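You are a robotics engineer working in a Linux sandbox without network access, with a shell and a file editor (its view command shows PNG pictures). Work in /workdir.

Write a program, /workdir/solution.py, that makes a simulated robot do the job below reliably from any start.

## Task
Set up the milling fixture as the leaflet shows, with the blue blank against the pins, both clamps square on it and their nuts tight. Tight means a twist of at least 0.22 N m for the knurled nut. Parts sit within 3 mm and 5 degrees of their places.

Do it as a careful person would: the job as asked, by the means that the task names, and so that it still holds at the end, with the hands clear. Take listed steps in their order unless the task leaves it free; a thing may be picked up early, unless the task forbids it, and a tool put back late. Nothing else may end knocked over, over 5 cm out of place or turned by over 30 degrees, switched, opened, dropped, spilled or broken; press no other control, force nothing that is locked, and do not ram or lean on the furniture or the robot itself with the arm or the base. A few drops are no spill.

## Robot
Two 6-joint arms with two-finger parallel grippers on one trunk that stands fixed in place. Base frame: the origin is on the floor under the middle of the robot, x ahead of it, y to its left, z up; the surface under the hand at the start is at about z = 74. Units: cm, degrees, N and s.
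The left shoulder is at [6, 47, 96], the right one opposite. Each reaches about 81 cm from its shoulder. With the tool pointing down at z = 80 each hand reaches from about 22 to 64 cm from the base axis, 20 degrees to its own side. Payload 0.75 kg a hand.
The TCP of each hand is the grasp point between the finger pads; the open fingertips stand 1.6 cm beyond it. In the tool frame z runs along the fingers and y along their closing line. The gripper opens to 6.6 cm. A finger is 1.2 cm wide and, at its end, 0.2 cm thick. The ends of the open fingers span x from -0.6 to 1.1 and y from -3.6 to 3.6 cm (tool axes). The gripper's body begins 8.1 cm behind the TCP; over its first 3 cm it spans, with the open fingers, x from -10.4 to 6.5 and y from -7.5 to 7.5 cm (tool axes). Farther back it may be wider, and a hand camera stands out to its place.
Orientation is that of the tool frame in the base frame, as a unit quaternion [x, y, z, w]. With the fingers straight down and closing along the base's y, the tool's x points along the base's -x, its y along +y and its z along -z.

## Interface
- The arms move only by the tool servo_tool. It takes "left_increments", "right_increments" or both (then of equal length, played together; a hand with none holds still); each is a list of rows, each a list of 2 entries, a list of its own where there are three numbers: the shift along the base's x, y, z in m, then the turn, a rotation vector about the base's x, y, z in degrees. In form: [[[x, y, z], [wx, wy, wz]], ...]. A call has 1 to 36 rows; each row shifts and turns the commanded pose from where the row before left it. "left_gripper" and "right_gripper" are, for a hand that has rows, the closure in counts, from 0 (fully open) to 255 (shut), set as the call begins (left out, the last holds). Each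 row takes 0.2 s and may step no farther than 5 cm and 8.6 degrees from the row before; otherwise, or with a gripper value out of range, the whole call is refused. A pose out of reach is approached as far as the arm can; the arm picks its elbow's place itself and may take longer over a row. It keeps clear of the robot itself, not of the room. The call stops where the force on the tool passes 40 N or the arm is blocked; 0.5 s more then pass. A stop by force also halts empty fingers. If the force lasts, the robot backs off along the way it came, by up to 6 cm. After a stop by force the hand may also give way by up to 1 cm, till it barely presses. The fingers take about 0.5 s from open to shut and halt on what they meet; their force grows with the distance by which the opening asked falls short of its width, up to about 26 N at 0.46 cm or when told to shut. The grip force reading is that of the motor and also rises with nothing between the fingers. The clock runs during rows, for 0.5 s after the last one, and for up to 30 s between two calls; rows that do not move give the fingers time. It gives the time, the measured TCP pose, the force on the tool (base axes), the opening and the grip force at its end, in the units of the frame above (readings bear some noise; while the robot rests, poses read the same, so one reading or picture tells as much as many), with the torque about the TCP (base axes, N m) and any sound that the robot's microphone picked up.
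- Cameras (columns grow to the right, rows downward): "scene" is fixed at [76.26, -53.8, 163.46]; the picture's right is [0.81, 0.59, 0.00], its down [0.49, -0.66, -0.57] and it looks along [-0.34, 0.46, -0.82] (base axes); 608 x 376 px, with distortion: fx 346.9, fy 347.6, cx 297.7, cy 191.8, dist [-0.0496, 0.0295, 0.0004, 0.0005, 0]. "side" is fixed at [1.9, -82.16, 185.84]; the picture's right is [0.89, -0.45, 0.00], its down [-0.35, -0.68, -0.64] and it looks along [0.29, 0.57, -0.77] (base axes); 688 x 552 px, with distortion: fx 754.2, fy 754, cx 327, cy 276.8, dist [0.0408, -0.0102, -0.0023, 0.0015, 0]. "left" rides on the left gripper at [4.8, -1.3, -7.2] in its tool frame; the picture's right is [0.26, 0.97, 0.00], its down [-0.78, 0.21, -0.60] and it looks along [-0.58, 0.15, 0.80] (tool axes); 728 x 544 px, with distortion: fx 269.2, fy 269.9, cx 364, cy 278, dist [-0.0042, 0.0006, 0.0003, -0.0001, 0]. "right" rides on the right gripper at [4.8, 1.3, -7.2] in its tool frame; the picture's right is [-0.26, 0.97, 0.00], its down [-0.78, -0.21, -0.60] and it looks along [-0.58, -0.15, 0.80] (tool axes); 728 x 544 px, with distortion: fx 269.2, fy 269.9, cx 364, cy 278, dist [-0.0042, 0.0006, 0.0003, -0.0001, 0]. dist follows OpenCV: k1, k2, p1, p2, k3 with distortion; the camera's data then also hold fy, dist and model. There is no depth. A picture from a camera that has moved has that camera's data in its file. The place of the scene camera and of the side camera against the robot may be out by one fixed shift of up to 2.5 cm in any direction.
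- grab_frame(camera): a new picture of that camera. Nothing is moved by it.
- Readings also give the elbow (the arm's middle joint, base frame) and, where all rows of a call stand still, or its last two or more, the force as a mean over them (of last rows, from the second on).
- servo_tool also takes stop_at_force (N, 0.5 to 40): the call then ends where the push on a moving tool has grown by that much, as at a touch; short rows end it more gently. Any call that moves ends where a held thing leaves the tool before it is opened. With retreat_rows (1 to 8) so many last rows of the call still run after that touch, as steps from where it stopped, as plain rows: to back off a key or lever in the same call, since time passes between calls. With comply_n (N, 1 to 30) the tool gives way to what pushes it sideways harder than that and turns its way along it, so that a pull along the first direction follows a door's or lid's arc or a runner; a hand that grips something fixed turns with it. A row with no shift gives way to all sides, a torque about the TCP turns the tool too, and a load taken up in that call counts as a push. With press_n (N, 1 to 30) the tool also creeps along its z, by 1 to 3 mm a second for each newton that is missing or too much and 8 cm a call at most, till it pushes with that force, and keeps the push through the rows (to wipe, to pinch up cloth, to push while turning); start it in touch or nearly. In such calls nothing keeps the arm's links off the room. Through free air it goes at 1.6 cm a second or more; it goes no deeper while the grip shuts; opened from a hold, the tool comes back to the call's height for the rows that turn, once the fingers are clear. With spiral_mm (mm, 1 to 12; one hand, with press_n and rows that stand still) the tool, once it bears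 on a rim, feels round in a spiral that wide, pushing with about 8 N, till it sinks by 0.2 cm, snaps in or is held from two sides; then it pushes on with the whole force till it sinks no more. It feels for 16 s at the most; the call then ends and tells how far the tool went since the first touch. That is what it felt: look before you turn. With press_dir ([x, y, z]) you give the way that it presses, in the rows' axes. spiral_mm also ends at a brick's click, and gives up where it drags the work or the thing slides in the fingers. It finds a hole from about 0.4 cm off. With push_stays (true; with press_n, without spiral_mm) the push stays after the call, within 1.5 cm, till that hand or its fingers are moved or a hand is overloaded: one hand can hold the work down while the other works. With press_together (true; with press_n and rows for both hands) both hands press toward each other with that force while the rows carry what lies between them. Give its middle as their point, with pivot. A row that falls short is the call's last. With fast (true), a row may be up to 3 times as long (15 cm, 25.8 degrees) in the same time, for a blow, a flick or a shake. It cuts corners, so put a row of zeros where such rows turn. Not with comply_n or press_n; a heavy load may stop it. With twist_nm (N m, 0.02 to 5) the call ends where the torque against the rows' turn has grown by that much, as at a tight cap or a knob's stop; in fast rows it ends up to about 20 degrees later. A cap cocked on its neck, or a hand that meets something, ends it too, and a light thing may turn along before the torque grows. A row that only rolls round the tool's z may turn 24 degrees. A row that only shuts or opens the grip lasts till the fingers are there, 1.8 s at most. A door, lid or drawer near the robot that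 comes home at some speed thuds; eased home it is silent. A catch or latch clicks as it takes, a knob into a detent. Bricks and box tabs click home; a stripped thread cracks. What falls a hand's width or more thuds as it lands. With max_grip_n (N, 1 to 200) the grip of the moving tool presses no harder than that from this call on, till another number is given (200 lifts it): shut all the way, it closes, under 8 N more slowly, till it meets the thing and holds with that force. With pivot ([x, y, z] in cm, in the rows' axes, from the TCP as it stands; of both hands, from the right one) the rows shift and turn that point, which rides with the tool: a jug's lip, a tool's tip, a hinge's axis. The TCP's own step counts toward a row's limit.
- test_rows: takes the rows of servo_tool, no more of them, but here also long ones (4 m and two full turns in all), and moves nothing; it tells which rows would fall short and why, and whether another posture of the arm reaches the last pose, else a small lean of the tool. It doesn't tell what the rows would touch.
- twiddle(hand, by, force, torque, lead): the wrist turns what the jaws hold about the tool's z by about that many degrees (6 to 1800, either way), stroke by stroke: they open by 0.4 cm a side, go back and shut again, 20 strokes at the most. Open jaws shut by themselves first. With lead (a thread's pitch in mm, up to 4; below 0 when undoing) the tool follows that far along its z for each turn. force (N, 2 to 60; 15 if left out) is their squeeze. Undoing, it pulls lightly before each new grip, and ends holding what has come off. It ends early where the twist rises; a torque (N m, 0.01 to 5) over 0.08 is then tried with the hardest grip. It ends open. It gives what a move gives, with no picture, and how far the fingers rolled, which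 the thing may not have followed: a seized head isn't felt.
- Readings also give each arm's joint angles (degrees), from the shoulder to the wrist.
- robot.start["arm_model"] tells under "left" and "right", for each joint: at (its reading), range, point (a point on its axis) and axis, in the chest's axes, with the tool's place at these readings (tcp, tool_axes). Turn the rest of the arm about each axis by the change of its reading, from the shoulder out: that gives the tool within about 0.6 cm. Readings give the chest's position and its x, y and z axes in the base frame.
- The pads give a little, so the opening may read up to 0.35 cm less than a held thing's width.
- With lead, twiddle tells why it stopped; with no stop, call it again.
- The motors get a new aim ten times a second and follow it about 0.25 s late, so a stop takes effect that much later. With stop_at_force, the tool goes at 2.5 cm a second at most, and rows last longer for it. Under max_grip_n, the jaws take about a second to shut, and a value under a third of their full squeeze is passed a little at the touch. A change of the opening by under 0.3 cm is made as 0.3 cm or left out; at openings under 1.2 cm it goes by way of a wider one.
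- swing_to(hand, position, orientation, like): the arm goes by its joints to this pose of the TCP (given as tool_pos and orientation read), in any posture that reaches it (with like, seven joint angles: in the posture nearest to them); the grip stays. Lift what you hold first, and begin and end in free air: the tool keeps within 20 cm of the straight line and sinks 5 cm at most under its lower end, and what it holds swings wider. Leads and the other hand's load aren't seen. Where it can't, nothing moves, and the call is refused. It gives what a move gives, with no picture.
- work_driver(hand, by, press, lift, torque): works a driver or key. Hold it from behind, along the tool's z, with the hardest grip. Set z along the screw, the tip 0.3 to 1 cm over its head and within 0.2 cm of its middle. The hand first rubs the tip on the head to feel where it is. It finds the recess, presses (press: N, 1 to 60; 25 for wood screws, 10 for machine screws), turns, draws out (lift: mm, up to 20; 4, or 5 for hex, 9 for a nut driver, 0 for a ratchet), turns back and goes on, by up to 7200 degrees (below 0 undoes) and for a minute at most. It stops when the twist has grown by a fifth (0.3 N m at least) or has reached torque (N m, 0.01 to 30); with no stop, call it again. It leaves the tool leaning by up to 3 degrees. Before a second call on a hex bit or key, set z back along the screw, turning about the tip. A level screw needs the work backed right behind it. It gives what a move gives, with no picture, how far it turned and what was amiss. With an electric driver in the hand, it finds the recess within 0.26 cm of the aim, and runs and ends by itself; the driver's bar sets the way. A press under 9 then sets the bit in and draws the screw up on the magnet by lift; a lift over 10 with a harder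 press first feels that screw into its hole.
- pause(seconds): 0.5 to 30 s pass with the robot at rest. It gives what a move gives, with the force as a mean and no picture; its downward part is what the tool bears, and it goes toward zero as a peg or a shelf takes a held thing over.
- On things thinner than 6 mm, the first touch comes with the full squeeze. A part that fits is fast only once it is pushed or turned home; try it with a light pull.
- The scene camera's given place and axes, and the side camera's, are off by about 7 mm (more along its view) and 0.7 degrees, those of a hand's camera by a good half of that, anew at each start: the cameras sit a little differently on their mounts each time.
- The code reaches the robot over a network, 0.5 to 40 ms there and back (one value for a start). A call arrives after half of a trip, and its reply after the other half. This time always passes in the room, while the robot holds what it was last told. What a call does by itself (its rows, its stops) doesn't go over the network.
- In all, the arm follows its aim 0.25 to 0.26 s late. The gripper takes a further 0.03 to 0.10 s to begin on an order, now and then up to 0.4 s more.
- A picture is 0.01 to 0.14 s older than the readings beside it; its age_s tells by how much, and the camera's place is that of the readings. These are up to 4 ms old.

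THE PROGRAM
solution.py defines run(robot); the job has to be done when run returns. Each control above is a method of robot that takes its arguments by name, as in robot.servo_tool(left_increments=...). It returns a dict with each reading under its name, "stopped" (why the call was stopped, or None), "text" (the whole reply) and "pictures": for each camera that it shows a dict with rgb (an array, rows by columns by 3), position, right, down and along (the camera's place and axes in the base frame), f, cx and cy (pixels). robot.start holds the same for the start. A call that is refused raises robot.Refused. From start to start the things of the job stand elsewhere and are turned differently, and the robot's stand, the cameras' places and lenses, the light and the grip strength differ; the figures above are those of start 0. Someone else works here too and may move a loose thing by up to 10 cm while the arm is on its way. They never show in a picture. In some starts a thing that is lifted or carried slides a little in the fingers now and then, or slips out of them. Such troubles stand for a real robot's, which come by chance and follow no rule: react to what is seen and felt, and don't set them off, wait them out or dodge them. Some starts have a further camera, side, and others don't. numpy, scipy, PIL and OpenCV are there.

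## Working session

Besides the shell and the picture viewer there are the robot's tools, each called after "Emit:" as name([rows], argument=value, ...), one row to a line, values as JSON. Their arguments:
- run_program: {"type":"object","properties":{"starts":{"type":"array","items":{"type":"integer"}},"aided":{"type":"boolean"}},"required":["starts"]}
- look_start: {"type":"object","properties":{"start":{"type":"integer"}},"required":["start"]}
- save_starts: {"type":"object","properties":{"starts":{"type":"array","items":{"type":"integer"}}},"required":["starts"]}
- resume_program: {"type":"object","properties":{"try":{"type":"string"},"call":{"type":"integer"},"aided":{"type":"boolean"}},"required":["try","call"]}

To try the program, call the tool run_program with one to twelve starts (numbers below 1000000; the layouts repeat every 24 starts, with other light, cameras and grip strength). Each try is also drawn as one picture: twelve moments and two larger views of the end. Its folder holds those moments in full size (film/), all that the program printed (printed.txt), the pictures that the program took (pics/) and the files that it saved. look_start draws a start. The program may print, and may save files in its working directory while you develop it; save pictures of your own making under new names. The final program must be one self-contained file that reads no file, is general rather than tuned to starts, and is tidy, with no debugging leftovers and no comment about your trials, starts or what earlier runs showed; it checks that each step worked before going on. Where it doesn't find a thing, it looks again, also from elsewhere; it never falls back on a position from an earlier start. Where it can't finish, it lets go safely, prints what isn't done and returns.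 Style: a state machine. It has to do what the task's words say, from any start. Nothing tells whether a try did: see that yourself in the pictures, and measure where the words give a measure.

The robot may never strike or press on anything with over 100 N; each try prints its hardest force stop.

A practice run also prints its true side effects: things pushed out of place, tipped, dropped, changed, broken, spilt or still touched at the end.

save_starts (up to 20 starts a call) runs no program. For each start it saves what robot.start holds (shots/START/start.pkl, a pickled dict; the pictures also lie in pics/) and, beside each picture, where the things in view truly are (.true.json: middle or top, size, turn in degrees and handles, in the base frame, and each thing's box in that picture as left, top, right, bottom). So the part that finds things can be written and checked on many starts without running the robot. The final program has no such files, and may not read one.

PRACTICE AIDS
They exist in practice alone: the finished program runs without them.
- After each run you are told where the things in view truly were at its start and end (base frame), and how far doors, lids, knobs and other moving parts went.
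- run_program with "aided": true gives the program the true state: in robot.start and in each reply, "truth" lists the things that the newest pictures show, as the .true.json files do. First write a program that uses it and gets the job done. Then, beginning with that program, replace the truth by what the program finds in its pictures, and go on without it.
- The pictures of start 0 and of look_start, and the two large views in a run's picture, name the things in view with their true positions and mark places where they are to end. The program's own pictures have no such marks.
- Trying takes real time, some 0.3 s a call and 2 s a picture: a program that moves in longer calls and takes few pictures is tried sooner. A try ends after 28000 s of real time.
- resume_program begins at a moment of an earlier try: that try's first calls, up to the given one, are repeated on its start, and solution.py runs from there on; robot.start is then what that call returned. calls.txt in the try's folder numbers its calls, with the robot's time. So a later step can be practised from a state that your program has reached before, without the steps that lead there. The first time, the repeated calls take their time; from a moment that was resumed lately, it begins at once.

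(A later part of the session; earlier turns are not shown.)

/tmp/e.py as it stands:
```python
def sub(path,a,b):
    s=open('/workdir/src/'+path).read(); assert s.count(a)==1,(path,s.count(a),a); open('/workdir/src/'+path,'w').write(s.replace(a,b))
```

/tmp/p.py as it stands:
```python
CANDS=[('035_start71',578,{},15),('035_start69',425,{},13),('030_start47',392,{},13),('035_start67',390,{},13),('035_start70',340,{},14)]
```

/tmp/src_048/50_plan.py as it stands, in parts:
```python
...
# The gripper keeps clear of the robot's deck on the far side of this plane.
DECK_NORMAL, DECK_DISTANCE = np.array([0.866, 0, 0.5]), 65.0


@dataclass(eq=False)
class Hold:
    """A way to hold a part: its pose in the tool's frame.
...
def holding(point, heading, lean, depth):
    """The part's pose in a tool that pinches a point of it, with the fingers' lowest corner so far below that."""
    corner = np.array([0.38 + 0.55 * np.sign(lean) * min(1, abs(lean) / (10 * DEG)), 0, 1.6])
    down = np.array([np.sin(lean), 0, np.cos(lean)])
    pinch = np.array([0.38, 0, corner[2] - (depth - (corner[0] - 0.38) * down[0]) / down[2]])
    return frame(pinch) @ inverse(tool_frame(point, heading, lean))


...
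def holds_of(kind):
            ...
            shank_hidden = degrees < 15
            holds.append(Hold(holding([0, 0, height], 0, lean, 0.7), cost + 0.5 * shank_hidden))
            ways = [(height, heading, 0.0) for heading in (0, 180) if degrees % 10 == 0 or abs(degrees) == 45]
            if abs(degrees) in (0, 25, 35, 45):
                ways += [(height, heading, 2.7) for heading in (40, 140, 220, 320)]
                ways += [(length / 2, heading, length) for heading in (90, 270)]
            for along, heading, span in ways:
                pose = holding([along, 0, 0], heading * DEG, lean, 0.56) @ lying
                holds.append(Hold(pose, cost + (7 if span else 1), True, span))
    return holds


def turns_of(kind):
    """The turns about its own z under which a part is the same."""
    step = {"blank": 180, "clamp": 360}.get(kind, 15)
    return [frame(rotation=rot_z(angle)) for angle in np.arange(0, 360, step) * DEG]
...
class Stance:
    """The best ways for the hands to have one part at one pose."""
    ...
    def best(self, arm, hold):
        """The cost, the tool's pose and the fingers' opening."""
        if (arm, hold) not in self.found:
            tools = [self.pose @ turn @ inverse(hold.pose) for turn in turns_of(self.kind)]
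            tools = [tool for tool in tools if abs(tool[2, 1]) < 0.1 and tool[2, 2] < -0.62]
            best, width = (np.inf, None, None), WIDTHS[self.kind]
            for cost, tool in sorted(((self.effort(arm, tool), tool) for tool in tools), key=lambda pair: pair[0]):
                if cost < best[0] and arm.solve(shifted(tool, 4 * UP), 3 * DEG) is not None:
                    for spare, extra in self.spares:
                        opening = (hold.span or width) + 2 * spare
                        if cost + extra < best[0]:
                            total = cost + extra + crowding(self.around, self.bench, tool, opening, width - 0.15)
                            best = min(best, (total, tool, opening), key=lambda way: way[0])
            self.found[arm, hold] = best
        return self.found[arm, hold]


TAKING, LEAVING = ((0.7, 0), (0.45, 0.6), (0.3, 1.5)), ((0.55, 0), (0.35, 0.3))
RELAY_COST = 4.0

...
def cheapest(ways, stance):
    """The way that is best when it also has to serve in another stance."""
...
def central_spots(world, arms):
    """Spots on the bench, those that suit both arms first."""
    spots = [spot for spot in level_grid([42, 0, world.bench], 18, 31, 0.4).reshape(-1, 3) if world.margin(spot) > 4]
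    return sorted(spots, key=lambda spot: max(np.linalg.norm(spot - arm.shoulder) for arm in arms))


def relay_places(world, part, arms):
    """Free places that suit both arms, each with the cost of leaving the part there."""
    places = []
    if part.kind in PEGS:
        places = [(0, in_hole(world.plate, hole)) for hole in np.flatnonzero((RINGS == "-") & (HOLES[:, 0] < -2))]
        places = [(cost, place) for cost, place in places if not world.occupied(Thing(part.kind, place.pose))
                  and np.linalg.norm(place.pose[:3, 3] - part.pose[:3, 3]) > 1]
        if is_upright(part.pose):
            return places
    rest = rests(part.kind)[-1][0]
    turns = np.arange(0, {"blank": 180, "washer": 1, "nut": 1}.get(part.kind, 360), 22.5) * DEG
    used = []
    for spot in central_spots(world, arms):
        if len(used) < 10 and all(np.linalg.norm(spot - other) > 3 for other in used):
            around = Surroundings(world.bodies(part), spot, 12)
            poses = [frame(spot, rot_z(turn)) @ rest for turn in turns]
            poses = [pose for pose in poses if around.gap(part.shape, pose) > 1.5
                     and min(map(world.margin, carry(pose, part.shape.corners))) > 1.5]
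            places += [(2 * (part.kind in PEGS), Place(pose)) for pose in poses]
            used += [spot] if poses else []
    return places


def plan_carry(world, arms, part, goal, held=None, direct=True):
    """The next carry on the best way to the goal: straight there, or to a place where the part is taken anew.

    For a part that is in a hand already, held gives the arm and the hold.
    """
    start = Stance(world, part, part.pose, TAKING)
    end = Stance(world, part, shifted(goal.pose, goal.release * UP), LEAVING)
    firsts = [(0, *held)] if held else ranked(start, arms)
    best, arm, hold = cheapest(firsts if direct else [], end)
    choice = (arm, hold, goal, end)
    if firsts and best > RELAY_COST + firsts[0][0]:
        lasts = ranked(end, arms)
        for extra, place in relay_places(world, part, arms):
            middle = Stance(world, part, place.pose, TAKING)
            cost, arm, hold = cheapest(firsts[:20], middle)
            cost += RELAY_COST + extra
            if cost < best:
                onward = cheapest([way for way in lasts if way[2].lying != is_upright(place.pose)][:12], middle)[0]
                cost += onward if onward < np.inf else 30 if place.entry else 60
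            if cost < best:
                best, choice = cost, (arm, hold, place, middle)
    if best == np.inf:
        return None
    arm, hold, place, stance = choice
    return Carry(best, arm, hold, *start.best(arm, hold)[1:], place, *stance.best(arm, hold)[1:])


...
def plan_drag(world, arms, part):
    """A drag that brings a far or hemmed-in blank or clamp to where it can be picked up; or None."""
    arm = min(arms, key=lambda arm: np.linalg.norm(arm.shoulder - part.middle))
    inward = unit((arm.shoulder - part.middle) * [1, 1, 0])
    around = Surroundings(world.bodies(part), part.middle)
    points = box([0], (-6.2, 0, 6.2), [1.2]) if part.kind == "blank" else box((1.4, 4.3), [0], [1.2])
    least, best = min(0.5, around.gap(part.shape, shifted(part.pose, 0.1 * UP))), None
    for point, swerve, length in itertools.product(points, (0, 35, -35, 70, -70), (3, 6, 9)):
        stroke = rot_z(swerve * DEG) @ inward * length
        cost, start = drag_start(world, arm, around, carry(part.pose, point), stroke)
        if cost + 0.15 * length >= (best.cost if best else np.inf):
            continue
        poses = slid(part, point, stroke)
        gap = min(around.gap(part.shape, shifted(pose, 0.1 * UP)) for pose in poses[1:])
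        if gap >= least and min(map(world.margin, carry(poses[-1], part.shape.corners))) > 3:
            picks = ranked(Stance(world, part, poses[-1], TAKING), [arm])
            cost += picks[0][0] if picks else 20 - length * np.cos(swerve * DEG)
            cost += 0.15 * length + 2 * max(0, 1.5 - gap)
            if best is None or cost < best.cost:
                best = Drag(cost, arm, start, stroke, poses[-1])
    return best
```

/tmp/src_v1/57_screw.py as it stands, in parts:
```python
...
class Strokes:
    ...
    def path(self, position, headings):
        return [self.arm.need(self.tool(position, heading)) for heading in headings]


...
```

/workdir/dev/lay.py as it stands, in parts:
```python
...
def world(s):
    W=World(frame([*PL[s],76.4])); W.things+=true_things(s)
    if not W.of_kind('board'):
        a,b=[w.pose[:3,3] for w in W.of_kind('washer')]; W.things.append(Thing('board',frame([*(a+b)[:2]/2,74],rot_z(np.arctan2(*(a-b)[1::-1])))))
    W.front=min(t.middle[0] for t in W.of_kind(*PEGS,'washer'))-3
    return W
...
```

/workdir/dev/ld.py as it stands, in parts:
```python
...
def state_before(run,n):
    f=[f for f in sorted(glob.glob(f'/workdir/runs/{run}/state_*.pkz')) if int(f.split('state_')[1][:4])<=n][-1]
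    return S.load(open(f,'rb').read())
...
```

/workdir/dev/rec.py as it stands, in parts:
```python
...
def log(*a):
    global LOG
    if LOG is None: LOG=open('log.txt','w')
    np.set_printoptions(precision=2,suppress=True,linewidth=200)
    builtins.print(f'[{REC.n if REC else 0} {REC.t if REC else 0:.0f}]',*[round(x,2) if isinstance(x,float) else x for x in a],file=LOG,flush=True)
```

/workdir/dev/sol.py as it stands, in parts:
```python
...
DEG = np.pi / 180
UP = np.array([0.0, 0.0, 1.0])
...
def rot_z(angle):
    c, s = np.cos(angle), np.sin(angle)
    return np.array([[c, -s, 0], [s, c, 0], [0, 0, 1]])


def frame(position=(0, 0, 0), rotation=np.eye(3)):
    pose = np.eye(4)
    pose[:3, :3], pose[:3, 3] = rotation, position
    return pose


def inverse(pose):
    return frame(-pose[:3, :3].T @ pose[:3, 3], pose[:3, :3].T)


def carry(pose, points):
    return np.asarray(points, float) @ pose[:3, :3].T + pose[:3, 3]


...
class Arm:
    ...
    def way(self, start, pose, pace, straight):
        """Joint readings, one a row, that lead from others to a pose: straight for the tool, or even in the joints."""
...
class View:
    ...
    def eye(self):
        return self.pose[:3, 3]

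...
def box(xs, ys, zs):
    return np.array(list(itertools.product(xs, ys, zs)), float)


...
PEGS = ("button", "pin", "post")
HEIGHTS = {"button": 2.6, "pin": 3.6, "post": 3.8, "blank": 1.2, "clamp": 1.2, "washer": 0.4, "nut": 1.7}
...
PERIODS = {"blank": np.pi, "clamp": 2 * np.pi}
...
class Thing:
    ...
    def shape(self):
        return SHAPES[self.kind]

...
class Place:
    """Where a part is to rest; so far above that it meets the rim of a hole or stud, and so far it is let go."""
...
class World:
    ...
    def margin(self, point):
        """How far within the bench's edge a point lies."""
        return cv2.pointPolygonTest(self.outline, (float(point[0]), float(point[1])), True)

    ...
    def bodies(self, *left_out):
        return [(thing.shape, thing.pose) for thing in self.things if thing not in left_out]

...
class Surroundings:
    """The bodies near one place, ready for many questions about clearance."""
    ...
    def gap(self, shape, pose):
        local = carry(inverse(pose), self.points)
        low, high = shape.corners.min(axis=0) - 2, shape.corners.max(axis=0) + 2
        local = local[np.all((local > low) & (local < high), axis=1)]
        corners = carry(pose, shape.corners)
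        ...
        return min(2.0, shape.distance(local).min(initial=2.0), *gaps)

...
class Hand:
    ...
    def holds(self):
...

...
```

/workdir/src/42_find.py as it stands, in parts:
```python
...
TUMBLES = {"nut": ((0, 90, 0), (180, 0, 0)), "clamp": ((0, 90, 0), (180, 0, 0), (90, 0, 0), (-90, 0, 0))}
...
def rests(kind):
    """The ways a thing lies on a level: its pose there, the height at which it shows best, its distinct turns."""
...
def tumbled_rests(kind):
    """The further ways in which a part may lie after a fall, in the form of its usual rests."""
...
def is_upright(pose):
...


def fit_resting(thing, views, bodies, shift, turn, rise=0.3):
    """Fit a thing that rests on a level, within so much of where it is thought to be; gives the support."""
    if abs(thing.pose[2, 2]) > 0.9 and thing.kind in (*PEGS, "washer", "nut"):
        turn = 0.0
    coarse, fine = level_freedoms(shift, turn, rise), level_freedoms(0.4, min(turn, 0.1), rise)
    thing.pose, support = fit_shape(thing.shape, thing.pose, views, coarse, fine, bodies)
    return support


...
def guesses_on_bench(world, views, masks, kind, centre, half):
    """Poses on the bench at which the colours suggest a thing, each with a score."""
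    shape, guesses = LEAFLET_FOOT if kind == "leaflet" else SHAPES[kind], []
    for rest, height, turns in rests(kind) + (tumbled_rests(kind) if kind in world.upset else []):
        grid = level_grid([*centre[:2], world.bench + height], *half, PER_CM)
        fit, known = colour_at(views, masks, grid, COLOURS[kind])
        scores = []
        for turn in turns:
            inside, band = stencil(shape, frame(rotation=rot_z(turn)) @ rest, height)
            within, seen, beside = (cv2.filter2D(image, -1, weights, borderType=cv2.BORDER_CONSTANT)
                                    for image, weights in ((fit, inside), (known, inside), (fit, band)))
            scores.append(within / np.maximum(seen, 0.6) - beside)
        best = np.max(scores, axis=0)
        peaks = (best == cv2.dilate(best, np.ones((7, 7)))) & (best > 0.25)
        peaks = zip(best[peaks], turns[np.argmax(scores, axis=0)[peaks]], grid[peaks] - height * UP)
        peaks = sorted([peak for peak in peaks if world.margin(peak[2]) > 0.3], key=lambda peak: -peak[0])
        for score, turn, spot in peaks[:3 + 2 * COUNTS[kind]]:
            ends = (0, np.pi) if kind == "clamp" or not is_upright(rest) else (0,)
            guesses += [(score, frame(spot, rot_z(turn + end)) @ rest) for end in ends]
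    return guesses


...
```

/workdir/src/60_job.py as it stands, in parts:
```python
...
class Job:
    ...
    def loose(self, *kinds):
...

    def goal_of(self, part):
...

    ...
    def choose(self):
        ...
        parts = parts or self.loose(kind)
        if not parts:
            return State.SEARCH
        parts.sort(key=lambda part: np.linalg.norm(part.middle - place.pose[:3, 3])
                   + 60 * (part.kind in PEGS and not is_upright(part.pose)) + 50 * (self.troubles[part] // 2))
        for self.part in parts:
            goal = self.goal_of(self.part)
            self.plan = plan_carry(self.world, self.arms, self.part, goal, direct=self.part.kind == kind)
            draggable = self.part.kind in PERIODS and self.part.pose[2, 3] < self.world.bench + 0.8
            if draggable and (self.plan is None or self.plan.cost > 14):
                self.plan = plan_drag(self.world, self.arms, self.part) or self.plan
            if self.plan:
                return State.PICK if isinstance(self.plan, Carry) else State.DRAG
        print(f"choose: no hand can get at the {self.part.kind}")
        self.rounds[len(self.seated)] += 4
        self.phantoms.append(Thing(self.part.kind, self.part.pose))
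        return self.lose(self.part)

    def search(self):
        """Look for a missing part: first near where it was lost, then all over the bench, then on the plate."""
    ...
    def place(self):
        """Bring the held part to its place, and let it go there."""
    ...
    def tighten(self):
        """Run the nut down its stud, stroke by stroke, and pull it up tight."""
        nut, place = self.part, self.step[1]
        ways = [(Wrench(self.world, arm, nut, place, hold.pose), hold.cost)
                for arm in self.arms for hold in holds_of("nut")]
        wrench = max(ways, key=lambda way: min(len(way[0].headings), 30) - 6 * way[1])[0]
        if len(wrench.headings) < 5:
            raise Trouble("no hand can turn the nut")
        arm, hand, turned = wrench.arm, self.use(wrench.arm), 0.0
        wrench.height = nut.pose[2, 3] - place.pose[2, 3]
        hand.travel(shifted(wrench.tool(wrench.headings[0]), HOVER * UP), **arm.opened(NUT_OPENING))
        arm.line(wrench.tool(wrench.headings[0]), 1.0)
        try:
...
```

```bash
cd /workdir; python3 - <<'E'
exec(open('/tmp/e.py').read())
sub('42_find.py','''            guesses += [(score, frame(spot, rot_z(turn + end)) @ rest) for end in ends]
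''','''            guesses += [(score - 0.1 * tumbled(kind, rest), frame(spot, rot_z(turn + end)) @ rest) for end in ends]
''')
sub('42_find.py','''def fit_resting(''','''def tumbled(kind, pose):
    return kind in TUMBLES and not is_upright(pose)


def fit_resting(''')
sub('50_plan.py','''                holds.append(Hold(pose, cost + (7 if span else 1), True, span))
''','''                holds.append(Hold(pose, cost + (7 if span else 1), True, span))
        if abs(degrees) not in (10, 25, 35):
            for (rest, height, _), heading in itertools.product(tumbled_rests(kind), (0, np.pi)):
                pinch = carry(rest, [0, 0, 1.15]) * [1, 0, 0] if kind == "nut" else np.zeros(3)
                pose = holding(pinch + max(0.8, height - 0.3) * UP, heading, lean, 0.6) @ rest
                holds.append(Hold(pose, cost + 1, True, HEIGHTS[kind] if abs(rest[2, 1]) > 0.5 else 0.0))
''')
sub('50_plan.py','''    rest = rests(part.kind)[-1][0]
    turns = np.arange(0, {"blank": 180, "washer": 1, "nut": 1}.get(part.kind, 360), 22.5) * DEG
    used = []
    for spot in central_spots(world, arms):
        if len(used) < 10 and all(np.linalg.norm(spot - other) > 3 for other in used):
            around = Surroundings(world.bodies(part), spot, 12)
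            poses = [frame(spot, rot_z(turn)) @ rest for turn in turns]
            poses = [pose for pose in poses if around.gap(part.shape, pose) > 1.5
                     and min(map(world.margin, carry(pose, part.shape.corners))) > 1.5]
            places += [(2 * (part.kind in PEGS), Place(pose)) for pose in poses]
            used += [spot] if poses else []
    return places
''','''    ways = rests(part.kind)[-1:] + (tumbled_rests(part.kind) if tumbled(part.kind, part.pose) else [])
    for rank, (rest, *_) in enumerate(ways):
        cost = 2 * (part.kind in PEGS) + 100 * min(rank, 2)
        places += [(cost, Place(pose)) for pose in free_poses(world, part, arms, rest)]
    return places
''')
sub('50_plan.py','''def relay_places(''','''def free_poses(world, part, arms, rest):
    """The poses in which a part has room to rest in one way, at a few central spots."""
    round_top = part.kind not in PERIODS and abs(rest[2, 2]) > 0.9
    turns = np.arange(0, 1 if round_top else 180 if part.kind == "blank" else 360, 22.5) * DEG
    used, free = [], []
    for spot in central_spots(world, arms):
        if len(used) < 10 and all(np.linalg.norm(spot - other) > 3 for other in used):
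            around = Surroundings(world.bodies(part), spot, 12)
            poses = [frame(spot, rot_z(turn)) @ rest for turn in turns]
            poses = [pose for pose in poses if around.gap(part.shape, pose) > 1.5
                     and min(map(world.margin, carry(pose, part.shape.corners))) > 1.5]
            free += poses
            used += [spot] if poses else []
    return free


def relay_places(''')
sub('50_plan.py','''    best, arm, hold = cheapest(firsts if direct else [], end)
''','''    best, arm, hold = cheapest(firsts if direct and not tumbled(part.kind, part.pose) else [], end)
''')
sub('50_plan.py','''            middle = Stance(world, part, place.pose, TAKING)
''','''            if RELAY_COST + extra > best:
                break
            middle = Stance(world, part, place.pose, TAKING)
''')
sub('60_job.py','''for hold in holds_of("nut")]''','''for hold in holds_of("nut") if not hold.lying]''')
E
bash dev/build.sh dev/rec.py dev/t.py; cat > dev/t64.py <<'E'
# Monte Carlo: planning for tumbled nuts and clamps
import sys,re,glob; sys.path.insert(0,'/workdir/dev')
from ld import *
def desc(T): return f"l{np.arctan2(-T[2,0],-T[2,2])/DEG:.0f}"
def name(p): return 'up' if p[2,2]>.9 else 'flip' if p[2,2]<-.9 else 'side' if abs(p[2,1])>.9 and abs(p[2,0])<.1 and kind=='clamp' else 'hub'
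k=int(sys.argv[1])
for s in range(80,104)[k::2]:
    run=f"{'046' if s<92 else '047'}_start{s}"; rng=np.random.default_rng(s); txt=open(f'/workdir/runs/{run}/log.txt').read()
    for kind,step in (('clamp',9),('nut',13)):
        n=int(re.search(rf'\[(\d+) \d+\] ===== {step} ',txt)[1])
        for rest,_,_ in tumbled_rests(kind)[1 if kind=='clamp' else 0:3]:
            job=state_before(run,n); W=job.world; part=job.loose(kind)[0]
            for t in range(100):
                spot=np.r_[part.middle[:2]+rng.normal(0,3,2),W.bench]; pose=frame(spot,rot_z(rng.uniform(0,7)))@rest
                if W.margin(spot)>3 and Surroundings(W.bodies(part),spot).gap(part.shape,pose)>0.4: break
            part.pose=pose; out=[name(pose)]; t0=time.time()
            for i in range(6):
                p=plan_carry(W,job.arms,part,job.goal_of(part))
                if not p: out.append('NONE'); break
                fin=p.place is job.goal_of(part)
                out.append(f"{p.arm.side[0]}:{desc(p.pick)}>{desc(p.drop)} {'DONE' if fin else name(p.place.pose)}")
                if fin: break
                part.pose=p.place.pose
            print(s,kind,spot[:2].round(),f'{time.time()-t0:.0f}s',' | '.join(out),flush=True)
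E
time (timeout 550 python3 dev/t64.py 0 > /tmp/a0 2>&1 & timeout 550 python3 dev/t64.py 1 > /tmp/a1 2>&1; wait); cat /tmp/a0 /tmp/a1 | sort -k2,2 -s | cut -c1-160
```

```text
80 clamp [45. -8.] 1s flip | r:l40>l-50 hub | r:l50>l-40 up | l:l0>l0 DONE
80 clamp [42. -7.] 4s side | r:l0>l0 side | l:l40>l-50 hub | l:l0>l0 hub | l:l50>l-40 up | l:l0>l0 DONE
82 clamp [ 48. -16.] 2s flip | r:l-40>l50 hub | l:l-50>l40 up | l:l40>l40 DONE
82 clamp [ 52. -15.] 4s side | r:l0>l0 side | r:l0>l0 side | r:l0>l0 side | r:l0>l0 side | r:l0>l0 side | r:l0>l0 side
84 clamp [40. -8.] 2s flip | r:l-40>l50 hub | l:l50>l-40 up | l:l0>l0 DONE
84 clamp [43. -9.] 2s side | r:l40>l-50 hub | l:l50>l-40 up | l:l0>l0 DONE
86 clamp [ 39. -21.] 2s flip | r:l40>l-50 hub | l:l-50>l40 up | r:l40>l40 DONE
86 clamp [ 38. -18.] 2s side | r:l40>l-50 hub | r:l50>l-40 up | r:l40>l40 DONE
88 clamp [ 42. -11.] 6s flip | r:l0>l0 flip | r:l0>l0 flip | r:l0>l0 flip | r:l0>l0 flip | r:l0>l0 flip | r:l0>l0 flip
88 clamp [ 45. -10.] 7s side | r:l0>l0 side | r:l0>l0 side | r:l0>l0 side | r:l0>l0 side | r:l0>l0 side | r:l0>l0 side
90 clamp [ 47. -29.] 3s flip | r:l0>l0 flip | l:l40>l-50 hub | r:l-45>l45 up | r:l10>l10 DONE
90 clamp [ 43. -29.] 6s side | r:l0>l0 side | r:l0>l0 side | r:l0>l0 side | r:l0>l0 side | r:l0>l0 side | r:l0>l0 side
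92 clamp [ 37. -38.] 5s flip | r:l0>l0 flip | r:l0>l0 flip | r:l0>l0 flip | r:l0>l0 flip | r:l0>l0 flip | r:l0>l0 flip
92 clamp [ 39. -37.] 3s side | r:l40>l-50 hub | l:l0>l0 hub | r:l-50>l40 up | r:l0>l0 DONE
94 clamp [ 54. -17.] 3s flip | r:l0>l0 flip | l:l45>l-45 hub | l:l50>l-40 up | l:l30>l30 DONE
94 clamp [ 48. -17.] 3s side | r:l0>l0 side | l:l40>l-50 hub | l:l-50>l40 up | l:l30>l30 DONE
96 clamp [ 44. -30.] 3s flip | r:l-40>l50 hub | l:l18>l18 hub | r:l50>l-40 up | r:l10>l10 DONE
96 clamp [ 41. -35.] 2s side | r:l40>l-50 hub | r:l45>l-45 up | r:l10>l10 DONE
98 clamp [ 44. -12.] 2s flip | r:l40>l-50 hub | l:l50>l-40 up | l:l0>l0 DONE
98 clamp [49. -7.] 5s side | r:l18>l18 side | l:l40>l-50 hub | r:l0>l0 hub | l:l45>l-45 up | l:l0>l0 DONE
100 clamp [ 42. -15.] 2s flip | r:l40>l-50 hub | l:l-45>l45 up | l:l25>l25 DONE
100 clamp [ 47. -19.] 2s side | r:l0>l0 side | l:l40>l-50 hub | l:l-45>l45 up | l:l25>l25 DONE
102 clamp [ 44. -43.] 2s flip | r:l-40>l50 hub | r:l45>l-45 up | r:l10>l10 DONE
102 clamp [ 47. -37.] 2s side | r:l40>l-50 hub | r:l50>l-40 up | r:l10>l10 DONE
81 clamp [ 46. -26.] 2s flip | r:l40>l-50 hub | l:l-50>l40 up | r:l10>l10 DONE
81 clamp [ 46. -25.] 3s side | r:l18>l18 side | l:l40>l-50 hub | r:l0>l0 hub | r:l50>l-40 up | r:l10>l10 DONE
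83 clamp [ 44. -20.] 2s flip | r:l0>l0 flip | l:l40>l-50 hub | l:l-45>l45 up | l:l25>l25 DONE
83 clamp [ 50. -21.] 1s side | r:l40>l-50 hub | l:l50>l-40 up | l:l25>l25 DONE
85 clamp [ 56. -18.] 2s flip | r:l18>l18 flip | l:l45>l-45 hub | l:l50>l-40 up | l:l0>l0 DONE
85 clamp [ 49. -15.] 1s side | r:l40>l-50 hub | r:l50>l-40 up | l:l0>l0 DONE
87 clamp [ 55. -20.] 3s flip | r:l40>l-50 hub | r:l0>l0 hub | l:l50>l-40 up | l:l30>l30 DONE
87 clamp [ 58. -21.] 1s side | r:l40>l-50 hub | r:l50>l-40 up | r:l25>l25 DONE
89 clamp [62. -4.] 0s flip | NONE
89 clamp [63. -6.] 0s side | NONE
91 clamp [ 55. -17.] 3s flip | r:l18>l18 flip | l:l0>l0 flip | r:l40>l-50 hub | l:l-45>l45 up | l:l30>l30 DONE
91 clamp [ 53. -18.] 1s side | r:l40>l-50 hub | l:l-50>l40 up | l:l30>l30 DONE
93 clamp [ 58. -12.] 3s flip | r:l30>l30 flip | l:l40>l-50 hub | r:l-50>l40 up | l:l0>l0 DONE
93 clamp [56. -7.] 2s side | r:l40>l-50 hub | r:l50>l-40 up | l:l0>l0 DONE
95 clamp [ 60. -13.] 0s flip | NONE
95 clamp [ 61. -14.] 3s side | r:l30>l30 side | l:l40>l-50 hub | l:l50>l-40 up | l:l25>l25 DONE
97 clamp [ 52. -21.] 4s flip | r:l0>l0 flip | r:l0>l0 flip | r:l0>l0 flip | r:l0>l0 flip | r:l0>l0 flip | r:l0>l0 flip
97 clamp [ 54. -21.] 4s side | r:l0>l0 side | r:l0>l0 side | r:l0>l0 side | r:l0>l0 side | r:l0>l0 side | r:l0>l0 side
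99 clamp [51. -9.] 3s flip | r:l18>l18 flip | l:l45>l-45 hub | l:l50>l-40 up | l:l0>l0 DONE
99 clamp [ 53. -13.] 3s side | r:l18>l18 side | l:l45>l-45 hub | l:l45>l-45 up | l:l0>l0 DONE
101 clamp [47. -8.] 2s flip | r:l40>l-50 hub | l:l-45>l45 up | l:l18>l18 DONE
101 clamp [47. -9.] 4s side | r:l0>l0 side | l:l40>l-50 hub | r:l0>l0 hub | l:l50>l-40 up | l:l0>l0 DONE
103 clamp [ 36. -10.] 5s flip | r:l0>l0 flip | r:l0>l0 flip | r:l0>l0 flip | r:l0>l0 flip | r:l0>l0 flip | r:l0>l0 flip
103 clamp [ 38. -11.] 2s side | r:l40>l-50 hub | l:l-45>l45 up | l:l25>l25 DONE
80 nut [ 32. -23.] 1s hub | r:l50>l-40 up | l:l0>l0 DONE
80 nut [ 32. -22.] 3s flip | r:l45>l-45 hub | r:l50>l-40 up | l:l0>l0 DONE
82 nut [ 58. -42.] 2s hub | r:l0>l0 hub | l:l-45>l45 up | l:l25>l25 DONE
82 nut [ 50. -37.] 2s flip | r:l45>l-45 hub | l:l-45>l45 up | l:l25>l25 DONE
84 nut [ 38. -32.] 2s hub | r:l0>l0 hub | r:l50>l-40 up | l:l0>l0 DONE
84 nut [ 40. -34.] 4s flip | r:l45>l-45 hub | r:l50>l-40 up | l:l0>l0 DONE
86 nut [ 45. -45.] 0s hub | r:l-45>l45 up | r:l25>l25 DONE
86 nut [ 54. -44.] 3s flip | r:l45>l-45 hub | l:l-45>l45 up | l:l25>l25 DONE
88 nut [ 46. -30.] 1s hub | r:l-45>l45 up | l:l0>l0 DONE
88 nut [ 40. -33.] 4s flip | r:l-40>l50 hub | l:l-45>l45 up | l:l0>l0 DONE
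90 nut [ 37. -43.] 4s hub | r:l0>l0 hub | r:l45>l-45 up | r:l10>l10 DONE
90 nut [ 31. -46.] 4s flip | r:l-40>l50 hub | l:l-45>l45 up | r:l10>l10 DONE
92 nut [ 42. -45.] 2s hub | r:l-45>l45 up | r:l10>l10 DONE
92 nut [ 44. -44.] 15s flip | r:l-45>l45 hub | l:l0>l0 hub | r:l0>l0 hub | r:l0>l0 hub | r:l0>l0 hub | r:l0>l0 hub
94 nut [ 50. -24.] 4s hub | r:l0>l0 hub | l:l50>l-40 up | l:l18>l18 DONE
94 nut [ 49. -26.] 4s flip | r:l45>l-45 hub | l:l-45>l45 up | l:l18>l18 DONE
96 nut [ 34. -29.] 1s hub | r:l-45>l45 up | r:l10>l10 DONE
96 nut [ 34. -30.] 3s flip | r:l-40>l50 hub | l:l-45>l45 up | r:l10>l10 DONE
98 nut [ 44. -30.] 1s hub | r:l-40>l50 up | l:l0>l0 DONE
98 nut [ 45. -33.] 4s flip | r:l45>l-45 hub | r:l50>l-40 up | l:l0>l0 DONE
100 nut [ 49. -33.] 1s hub | r:l-45>l45 up | l:l18>l18 DONE
100 nut [ 50. -29.] 3s flip | r:l45>l-45 hub | l:l-45>l45 up | l:l18>l18 DONE
102 nut [ 70. -43.] 1s hub | r:l-45>l45 up | r:l10>l10 DONE
102 nut [ 63. -50.] 3s flip | r:l45>l-45 hub | l:l-45>l45 up | r:l10>l10 DONE
81 nut [ 45. -45.] 1s hub | r:l-45>l45 up | r:l10>l10 DONE
81 nut [ 43. -47.] 3s flip | r:l45>l-45 hub | l:l-45>l45 up | r:l10>l10 DONE
83 nut [ 39. -32.] 1s hub | r:l-45>l45 up | l:l18>l18 DONE
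83 nut [ 36. -29.] 3s flip | r:l45>l-45 hub | l:l-45>l45 up | l:l18>l18 DONE
85 nut [ 49. -34.] 3s hub | r:l18>l18 hub | l:l45>l-45 up | l:l0>l0 DONE
85 nut [ 47. -35.] 3s flip | r:l45>l-45 hub | l:l50>l-40 up | l:l0>l0 DONE
87 nut [ 36. -32.] 1s hub | r:l-45>l45 up | r:l18>l18 DONE
87 nut [ 30. -35.] 3s flip | r:l-40>l50 hub | l:l45>l-45 up | r:l18>l18 DONE
89 nut [ 35. -31.] 0s hub | r:l-45>l45 up | l:l10>l10 DONE
89 nut [ 38. -34.] 2s flip | r:l-40>l50 hub | l:l-40>l50 up | l:l10>l10 DONE
91 nut [ 48. -34.] 1s hub | r:l-40>l50 up | l:l18>l18 DONE
91 nut [ 47. -32.] 2s flip | r:l45>l-45 hub | l:l-40>l50 up | l:l18>l18 DONE
93 nut [ 35. -26.] 1s hub | r:l-45>l45 up | l:l0>l0 DONE
93 nut [ 42. -24.] 4s flip | r:l-45>l45 hub | l:l50>l-40 up | l:l0>l0 DONE
95 nut [ 42. -34.] 1s hub | r:l-45>l45 up | l:l18>l18 DONE
95 nut [ 38. -35.] 3s flip | r:l45>l-45 hub | l:l-45>l45 up | l:l18>l18 DONE
97 nut [ 41. -39.] 1s hub | r:l45>l-45 up | l:l30>l30 DONE
97 nut [ 43. -48.] 3s flip | r:l45>l-45 hub | l:l-40>l50 up | l:l30>l30 DONE
99 nut [ 41. -36.] 3s hub | r:l0>l0 hub | l:l50>l-40 up | l:l0>l0 DONE
99 nut [ 45. -33.] 4s flip | r:l45>l-45 hub | l:l50>l-40 up | l:l0>l0 DONE
101 nut [ 43. -32.] 1s hub | r:l-45>l45 up | l:l0>l0 DONE
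101 nut [ 43. -31.] 3s flip | r:l45>l-45 hub | r:l50>l-40 up | l:l0>l0 DONE
103 nut [ 63. -27.] 2s hub | r:l18>l18 hub | l:l45>l-45 up | l:l18>l18 DONE
103 nut [ 59. -27.] 3s flip | r:l45>l-45 hub | l:l-45>l45 up | l:l18>l18 DONE
real	2m22.523s
user	4m6.137s
sys	0m0.088s
```

```bash
cd /workdir; python3 - <<'E'
exec(open('/tmp/e.py').read())
sub('50_plan.py','''def plan_carry(''','''def ways_on(kind, pose, arms, lasts):
    """The ways worth trying after a relay: the last ones to the goal, or those that turn a tumbled part a step on."""
    if not tumbled(kind, pose):
        return [way for way in lasts if way[2].lying != is_upright(pose)][:12]
    halfway = tumbled_rests(kind)[0][0]
    after = np.eye(4) if pose[2] @ halfway[2] - pose[2, 3] * halfway[2, 3] > 0.9 else halfway
    holds = [hold for hold in holds_of(kind) if (after @ inverse(hold.pose))[2, 2] < STEEPEST]
    return [(hold.cost, arm, hold) for hold in holds for arm in arms]


def plan_carry(''')
sub('50_plan.py','pose[2] @ halfway[2] - pose[2, 3] * halfway[2, 3] > 0.9','pose[2, :3] @ halfway[2, :3] > 0.9')
sub('50_plan.py','''cheapest([way for way in lasts if way[2].lying != is_upright(place.pose)][:12], middle)[0]''','''cheapest(ways_on(part.kind, place.pose, arms, lasts), middle)[0]''')
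sub('50_plan.py','tool[2, 2] < -0.62]','tool[2, 2] < FLATTEST]')
sub('50_plan.py','[2, 2] < STEEPEST]','[2, 2] < FLATTEST]')
sub('50_plan.py','''np.array([0.866, 0, 0.5]), 65.0
''','''np.array([0.866, 0, 0.5]), 65.0
FLATTEST = -0.62  # the upward part of the fingers' direction, at the most
''')
sub('50_plan.py','''RELAY_COST = 4.0''','''RELAY_COST, TUMBLED_COST = 4.0, 100.0''')
sub('50_plan.py','''+ 100 * min(rank, 2)''','''+ TUMBLED_COST * min(rank, 2)''')
sub('50_plan.py','''box((-6.2, 0, 6.2), [1.2])''' if False else '''    points = box([0], (-6.2, 0, 6.2), [1.2]) if part.kind == "blank" else box((1.4, 4.3), [0], [1.2])
''','''    points = box([0], (-6.2, 0, 6.2), [0.6]) if part.kind == "blank" else box((1.4, 4.3), [0], [0.6])
    top = carry(part.pose, part.shape.corners)[:, 2].max()
''')
sub('50_plan.py','''around, carry(part.pose, point), stroke)''','''around, np.r_[carry(part.pose, point)[:2], top], stroke)''')
sub('60_job.py','''self.part.pose[2, 3] < self.world.bench + 0.8
            if draggable and (self.plan is None or self.plan.cost > 14):''','''self.part.middle[2] < self.world.bench + 1.5
            if draggable and (self.plan is None or 14 < self.plan.cost < TUMBLED_COST):''')
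s=open('dev/t64.py').read()
s=s.replace("if not p: out.append('NONE'); break","""if not p:
                    d=plan_drag(W,job.arms,part) if kind=='clamp' else None
                    if not d: out.append('NONE'); break
                    out.append('drag'); part.pose=d.result; continue""")
open('dev/t64.py','w').write(s)
E
bash dev/build.sh dev/rec.py dev/t.py; time (timeout 560 python3 dev/t64.py 0 > /tmp/a0 2>&1 & timeout 560 python3 dev/t64.py 1 > /tmp/a1 2>&1; wait); cat /tmp/a0 /tmp/a1 | wc -l; cat /tmp/a0 /tmp/a1 | awk -F'|' '!/DONE/ || NF>5 || /drag/' | cut -c1-160; cat /tmp/a0 /tmp/a1 | grep -oE " [0-9]+s " | sort -n | uniq -c | tr '\n' ' '
```

```text
96
92 clamp [ 37. -38.] 6s flip | r:l0>l0 flip | r:l40>l-50 hub | l:l0>l0 hub | l:l50>l-40 up | r:l0>l0 DONE
92 nut [ 44. -44.] 21s flip | r:l-45>l45 hub | l:l0>l0 hub | r:l0>l0 hub | r:l0>l0 hub | r:l0>l0 hub | r:l0>l0 hub
89 clamp [62. -4.] 2s flip | drag | r:l45>l-45 hub | l:l-50>l40 up | l:l18>l18 DONE
89 clamp [63. -6.] 4s side | drag | r:l30>l30 side | l:l40>l-50 hub | l:l-50>l40 up | l:l18>l18 DONE
95 clamp [ 60. -13.] 3s flip | drag | r:l40>l-50 hub | l:l-50>l40 up | l:l25>l25 DONE
     17  1s       18  2s       25  3s       23  4s       10  5s        2  6s        1  21s  
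real	2m49.398s
user	4m59.028s
sys	0m0.174s
```

```bash
cd /workdir; wc -l src/*.py; cat dev/build.sh; cat dev/exp.sh; cat dev/x31.py; cat dev/t.py; ls runs | tail -20
```

```text
   109 src/00_head.py
   273 src/10_arm.py
   225 src/20_plate.py
   309 src/30_shapes.py
   113 src/40_world.py
   280 src/42_find.py
    57 src/45_scout.py
   292 src/50_plan.py
   202 src/55_handle.py
    80 src/57_screw.py
   370 src/60_job.py
  2310 total
#!/bin/bash
# build.sh extra...  -> solution.py
cd /workdir; cat src/*.py "$@" > solution.py; cat src/*.py dev/rec.py dev/t.py > dev/sol.py; python3 -m py_compile solution.py
#!/bin/bash
cd /workdir; sed '/^def run(robot):/,$d' dev/hook.py > /tmp/h.py; echo "CANDS=$1" > /tmp/p.py; bash dev/build.sh dev/rec.py dev/t.py /tmp/h.py /tmp/p.py dev/x31.py
def run(robot):
    job,c=resume_any(robot,CANDS); DROP=c[2]; hook(); done=set(); tr=Hand.travel; log(c)
    def travel(h,goal,**k):
        if h.part and job.state is State.PLACE and h.part.kind in DROP and h.part.kind not in done and job.plan.place is job.step[1]:
            done.add(h.part.kind); tr(h,shifted(goal,np.array(DROP[h.part.kind])),**k); h.arm.grip(h.arm.width+1.5); h.arm.grip(0); log('NOTE DROPPED',h.part.kind); raise Stopped('dropped on purpose')
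        return tr(h,goal,**k)
    Hand.travel=travel; ch=Job.choose
    Job.choose=lambda j:State.DONE if len(j.seated)>=c[3] else ch(j)
    go(job)

# ---- development only: helpers for experiments
SHOTS=[]; CLASSES=('Arm','Link','View','Survey','Thing','World','Job','Hold','Place','Carry','Drag','Step','Hand','State','Wrench')
def draw(view,items,centre,half=70,scale=2.9,text=''):
    c=view.project(centre); M=np.array([[scale,0,(half-c[0])*scale],[0,scale,(half-c[1])*scale]]); n=int(2*half*scale)
    im=cv2.warpAffine(view.rgb,M,(n,n),flags=cv2.INTER_CUBIC); im=np.uint8(255*(im/255)**.75)
    for k,(shape,pose) in enumerate(items):
        for p in (Trace(view,shape,pose).pixels@M[:,:2].T+M[:,2])[::2]: cv2.circle(im,(int(p[0]*16),int(p[1]*16)),16,[(0,255,0),(255,0,255)][k%2],-1,cv2.LINE_AA,4)
    text=f'{REC.n} {text}'; cv2.putText(im,text,(4,16),0,.5,(0,0,0),3); cv2.putText(im,text,(4,16),0,.5,(255,255,0),1)
    cv2.imwrite(f'dbg_{REC.n:04d}_{len(SHOTS):03d}.jpg',im[...,::-1]); SHOTS.append(1)
class Pick(pickle.Pickler):
    def persistent_id(s,o):
        if isinstance(o,Rec): return 'robot'
        for k,v in [*SHAPES.items(),*FINGERS.items()]:
            if o is v: return ('shape',k)
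class Unpick(pickle.Unpickler):
    def persistent_load(s,i): return REC if i=='robot' else {**SHAPES,**FINGERS}[i[1]]
    def find_class(s,m,n): return globals()[n] if n in CLASSES else super().find_class(m,n)
def save(obj,name=''):
    import io
    main=sys.modules.setdefault(Arm.__module__,type(sys)('m'))
    for n in CLASSES:
        if n in globals(): setattr(main,n,globals()[n])
    f=io.BytesIO(); Pick(f).dump(obj); open(f'state_{REC.n:04d}{name}.pkz','wb').write(zlib.compress(f.getvalue()))
def load(data):
    import io
    obj=Unpick(io.BytesIO(zlib.decompress(data))).load()
    for a in (obj[0] if isinstance(obj,tuple) else obj.link).arms.values(): 
        a.__dict__.setdefault('trim',np.zeros(3)); a.__dict__.setdefault('failed',[])
        if a.__dict__.pop('sense',None) is not None: a.lag=np.array([[0, 0.3, 0, 0], [-1.28, 0.18, 0.58, -0.9], [-0.6, 0.3, 0.15, -1.0],[-0.9, 0.15, 0, -2], [-0.6, 0.1, 0, -2], [0, 0.3, 0, 0]])*DEG
    if getattr(obj,'world',None): obj.world.__dict__.setdefault('upset',set())
    return obj
def resume(robot,path,n):
    global REC
    REC=Rec(robot,n); obj=load(open('/workdir/runs/'+path,'rb').read()); link=obj[0] if isinstance(obj,tuple) else obj.link
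    if 'left_tool_pos' in robot.start: link.reading=robot.start; [a.update() for a in link.arms.values()]
    return obj
def truth_things(world,s):
    import glob,json
    th={}
    for f in glob.glob(f'/workdir/shots/{s}/pics/*.true.json'):
        for t in json.load(open(f))['things']: th[(t['name'],tuple(t['centre']))]=t
    for t in th.values():
        k={'rest button':'button','locating pin':'pin','heel post':'post','blued blank':'blank','strap clamp':'clamp','thick washer':'washer','knurled nut':'nut','pin stand':'stand','washer board':'board'}[t['name']]
        R=rot_z((t['yaw']+(90 if k in('blank','clamp') else 0))*DEG)
        P=frame([*t['centre'][:2],t['foot_top_z'][0]-74+world.bench],R)@frame([-SHAPES[k].middle[0],0,0])
        world.things.append(Thing(k,P))
def mm(v): return (np.array(v)*10).round(1)
def resume_any(robot,cands):
    """cands: (run, call, ...) ; picks the one whose recorded time matches"""
    best=None
    for c in cands:
        f=open(f'/workdir/runs/{c[0]}/calls.pkl','rb'); t=None
        try:
            while True:
                name,n,kw,r=pickle.load(f)
                if n<=c[1] and 'time' in r: t=r
        except EOFError: pass
        d=abs(t['time']-robot.start.get('time',t['time']))+sum(np.abs(np.array(t[k])-robot.start[k]).sum() for k in ('left_tool_pos','right_tool_pos') if k in robot.start)
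        if 'pictures' in robot.start and robot.start['pictures']:
            p=list(robot.start['pictures'].values())[0]; q=list(r_at(c).get('pictures',{}).values())
            d+=abs(p['f']-q[0]['f'])*100 if q else 1e3
        if best is None or d<best[0]: best=(d,c)
    c=best[1]; return resume(robot,f'{c[0]}/state_{c[1]:04d}.pkz',c[1]),c
def r_at(c):
    f=open(f'/workdir/runs/{c[0]}/calls.pkl','rb')
    while True:
        name,n,kw,r=pickle.load(f)
        if n==c[1]: return r
047_start92
047_start93
047_start94
047_start95
047_start96
047_start97
047_start98
047_start99
048_start112
048_start113
048_start116
048_start117
048_start118
048_start119
048_start121
048_start123
048_start124
048_start126
048_start130
048_start140
```

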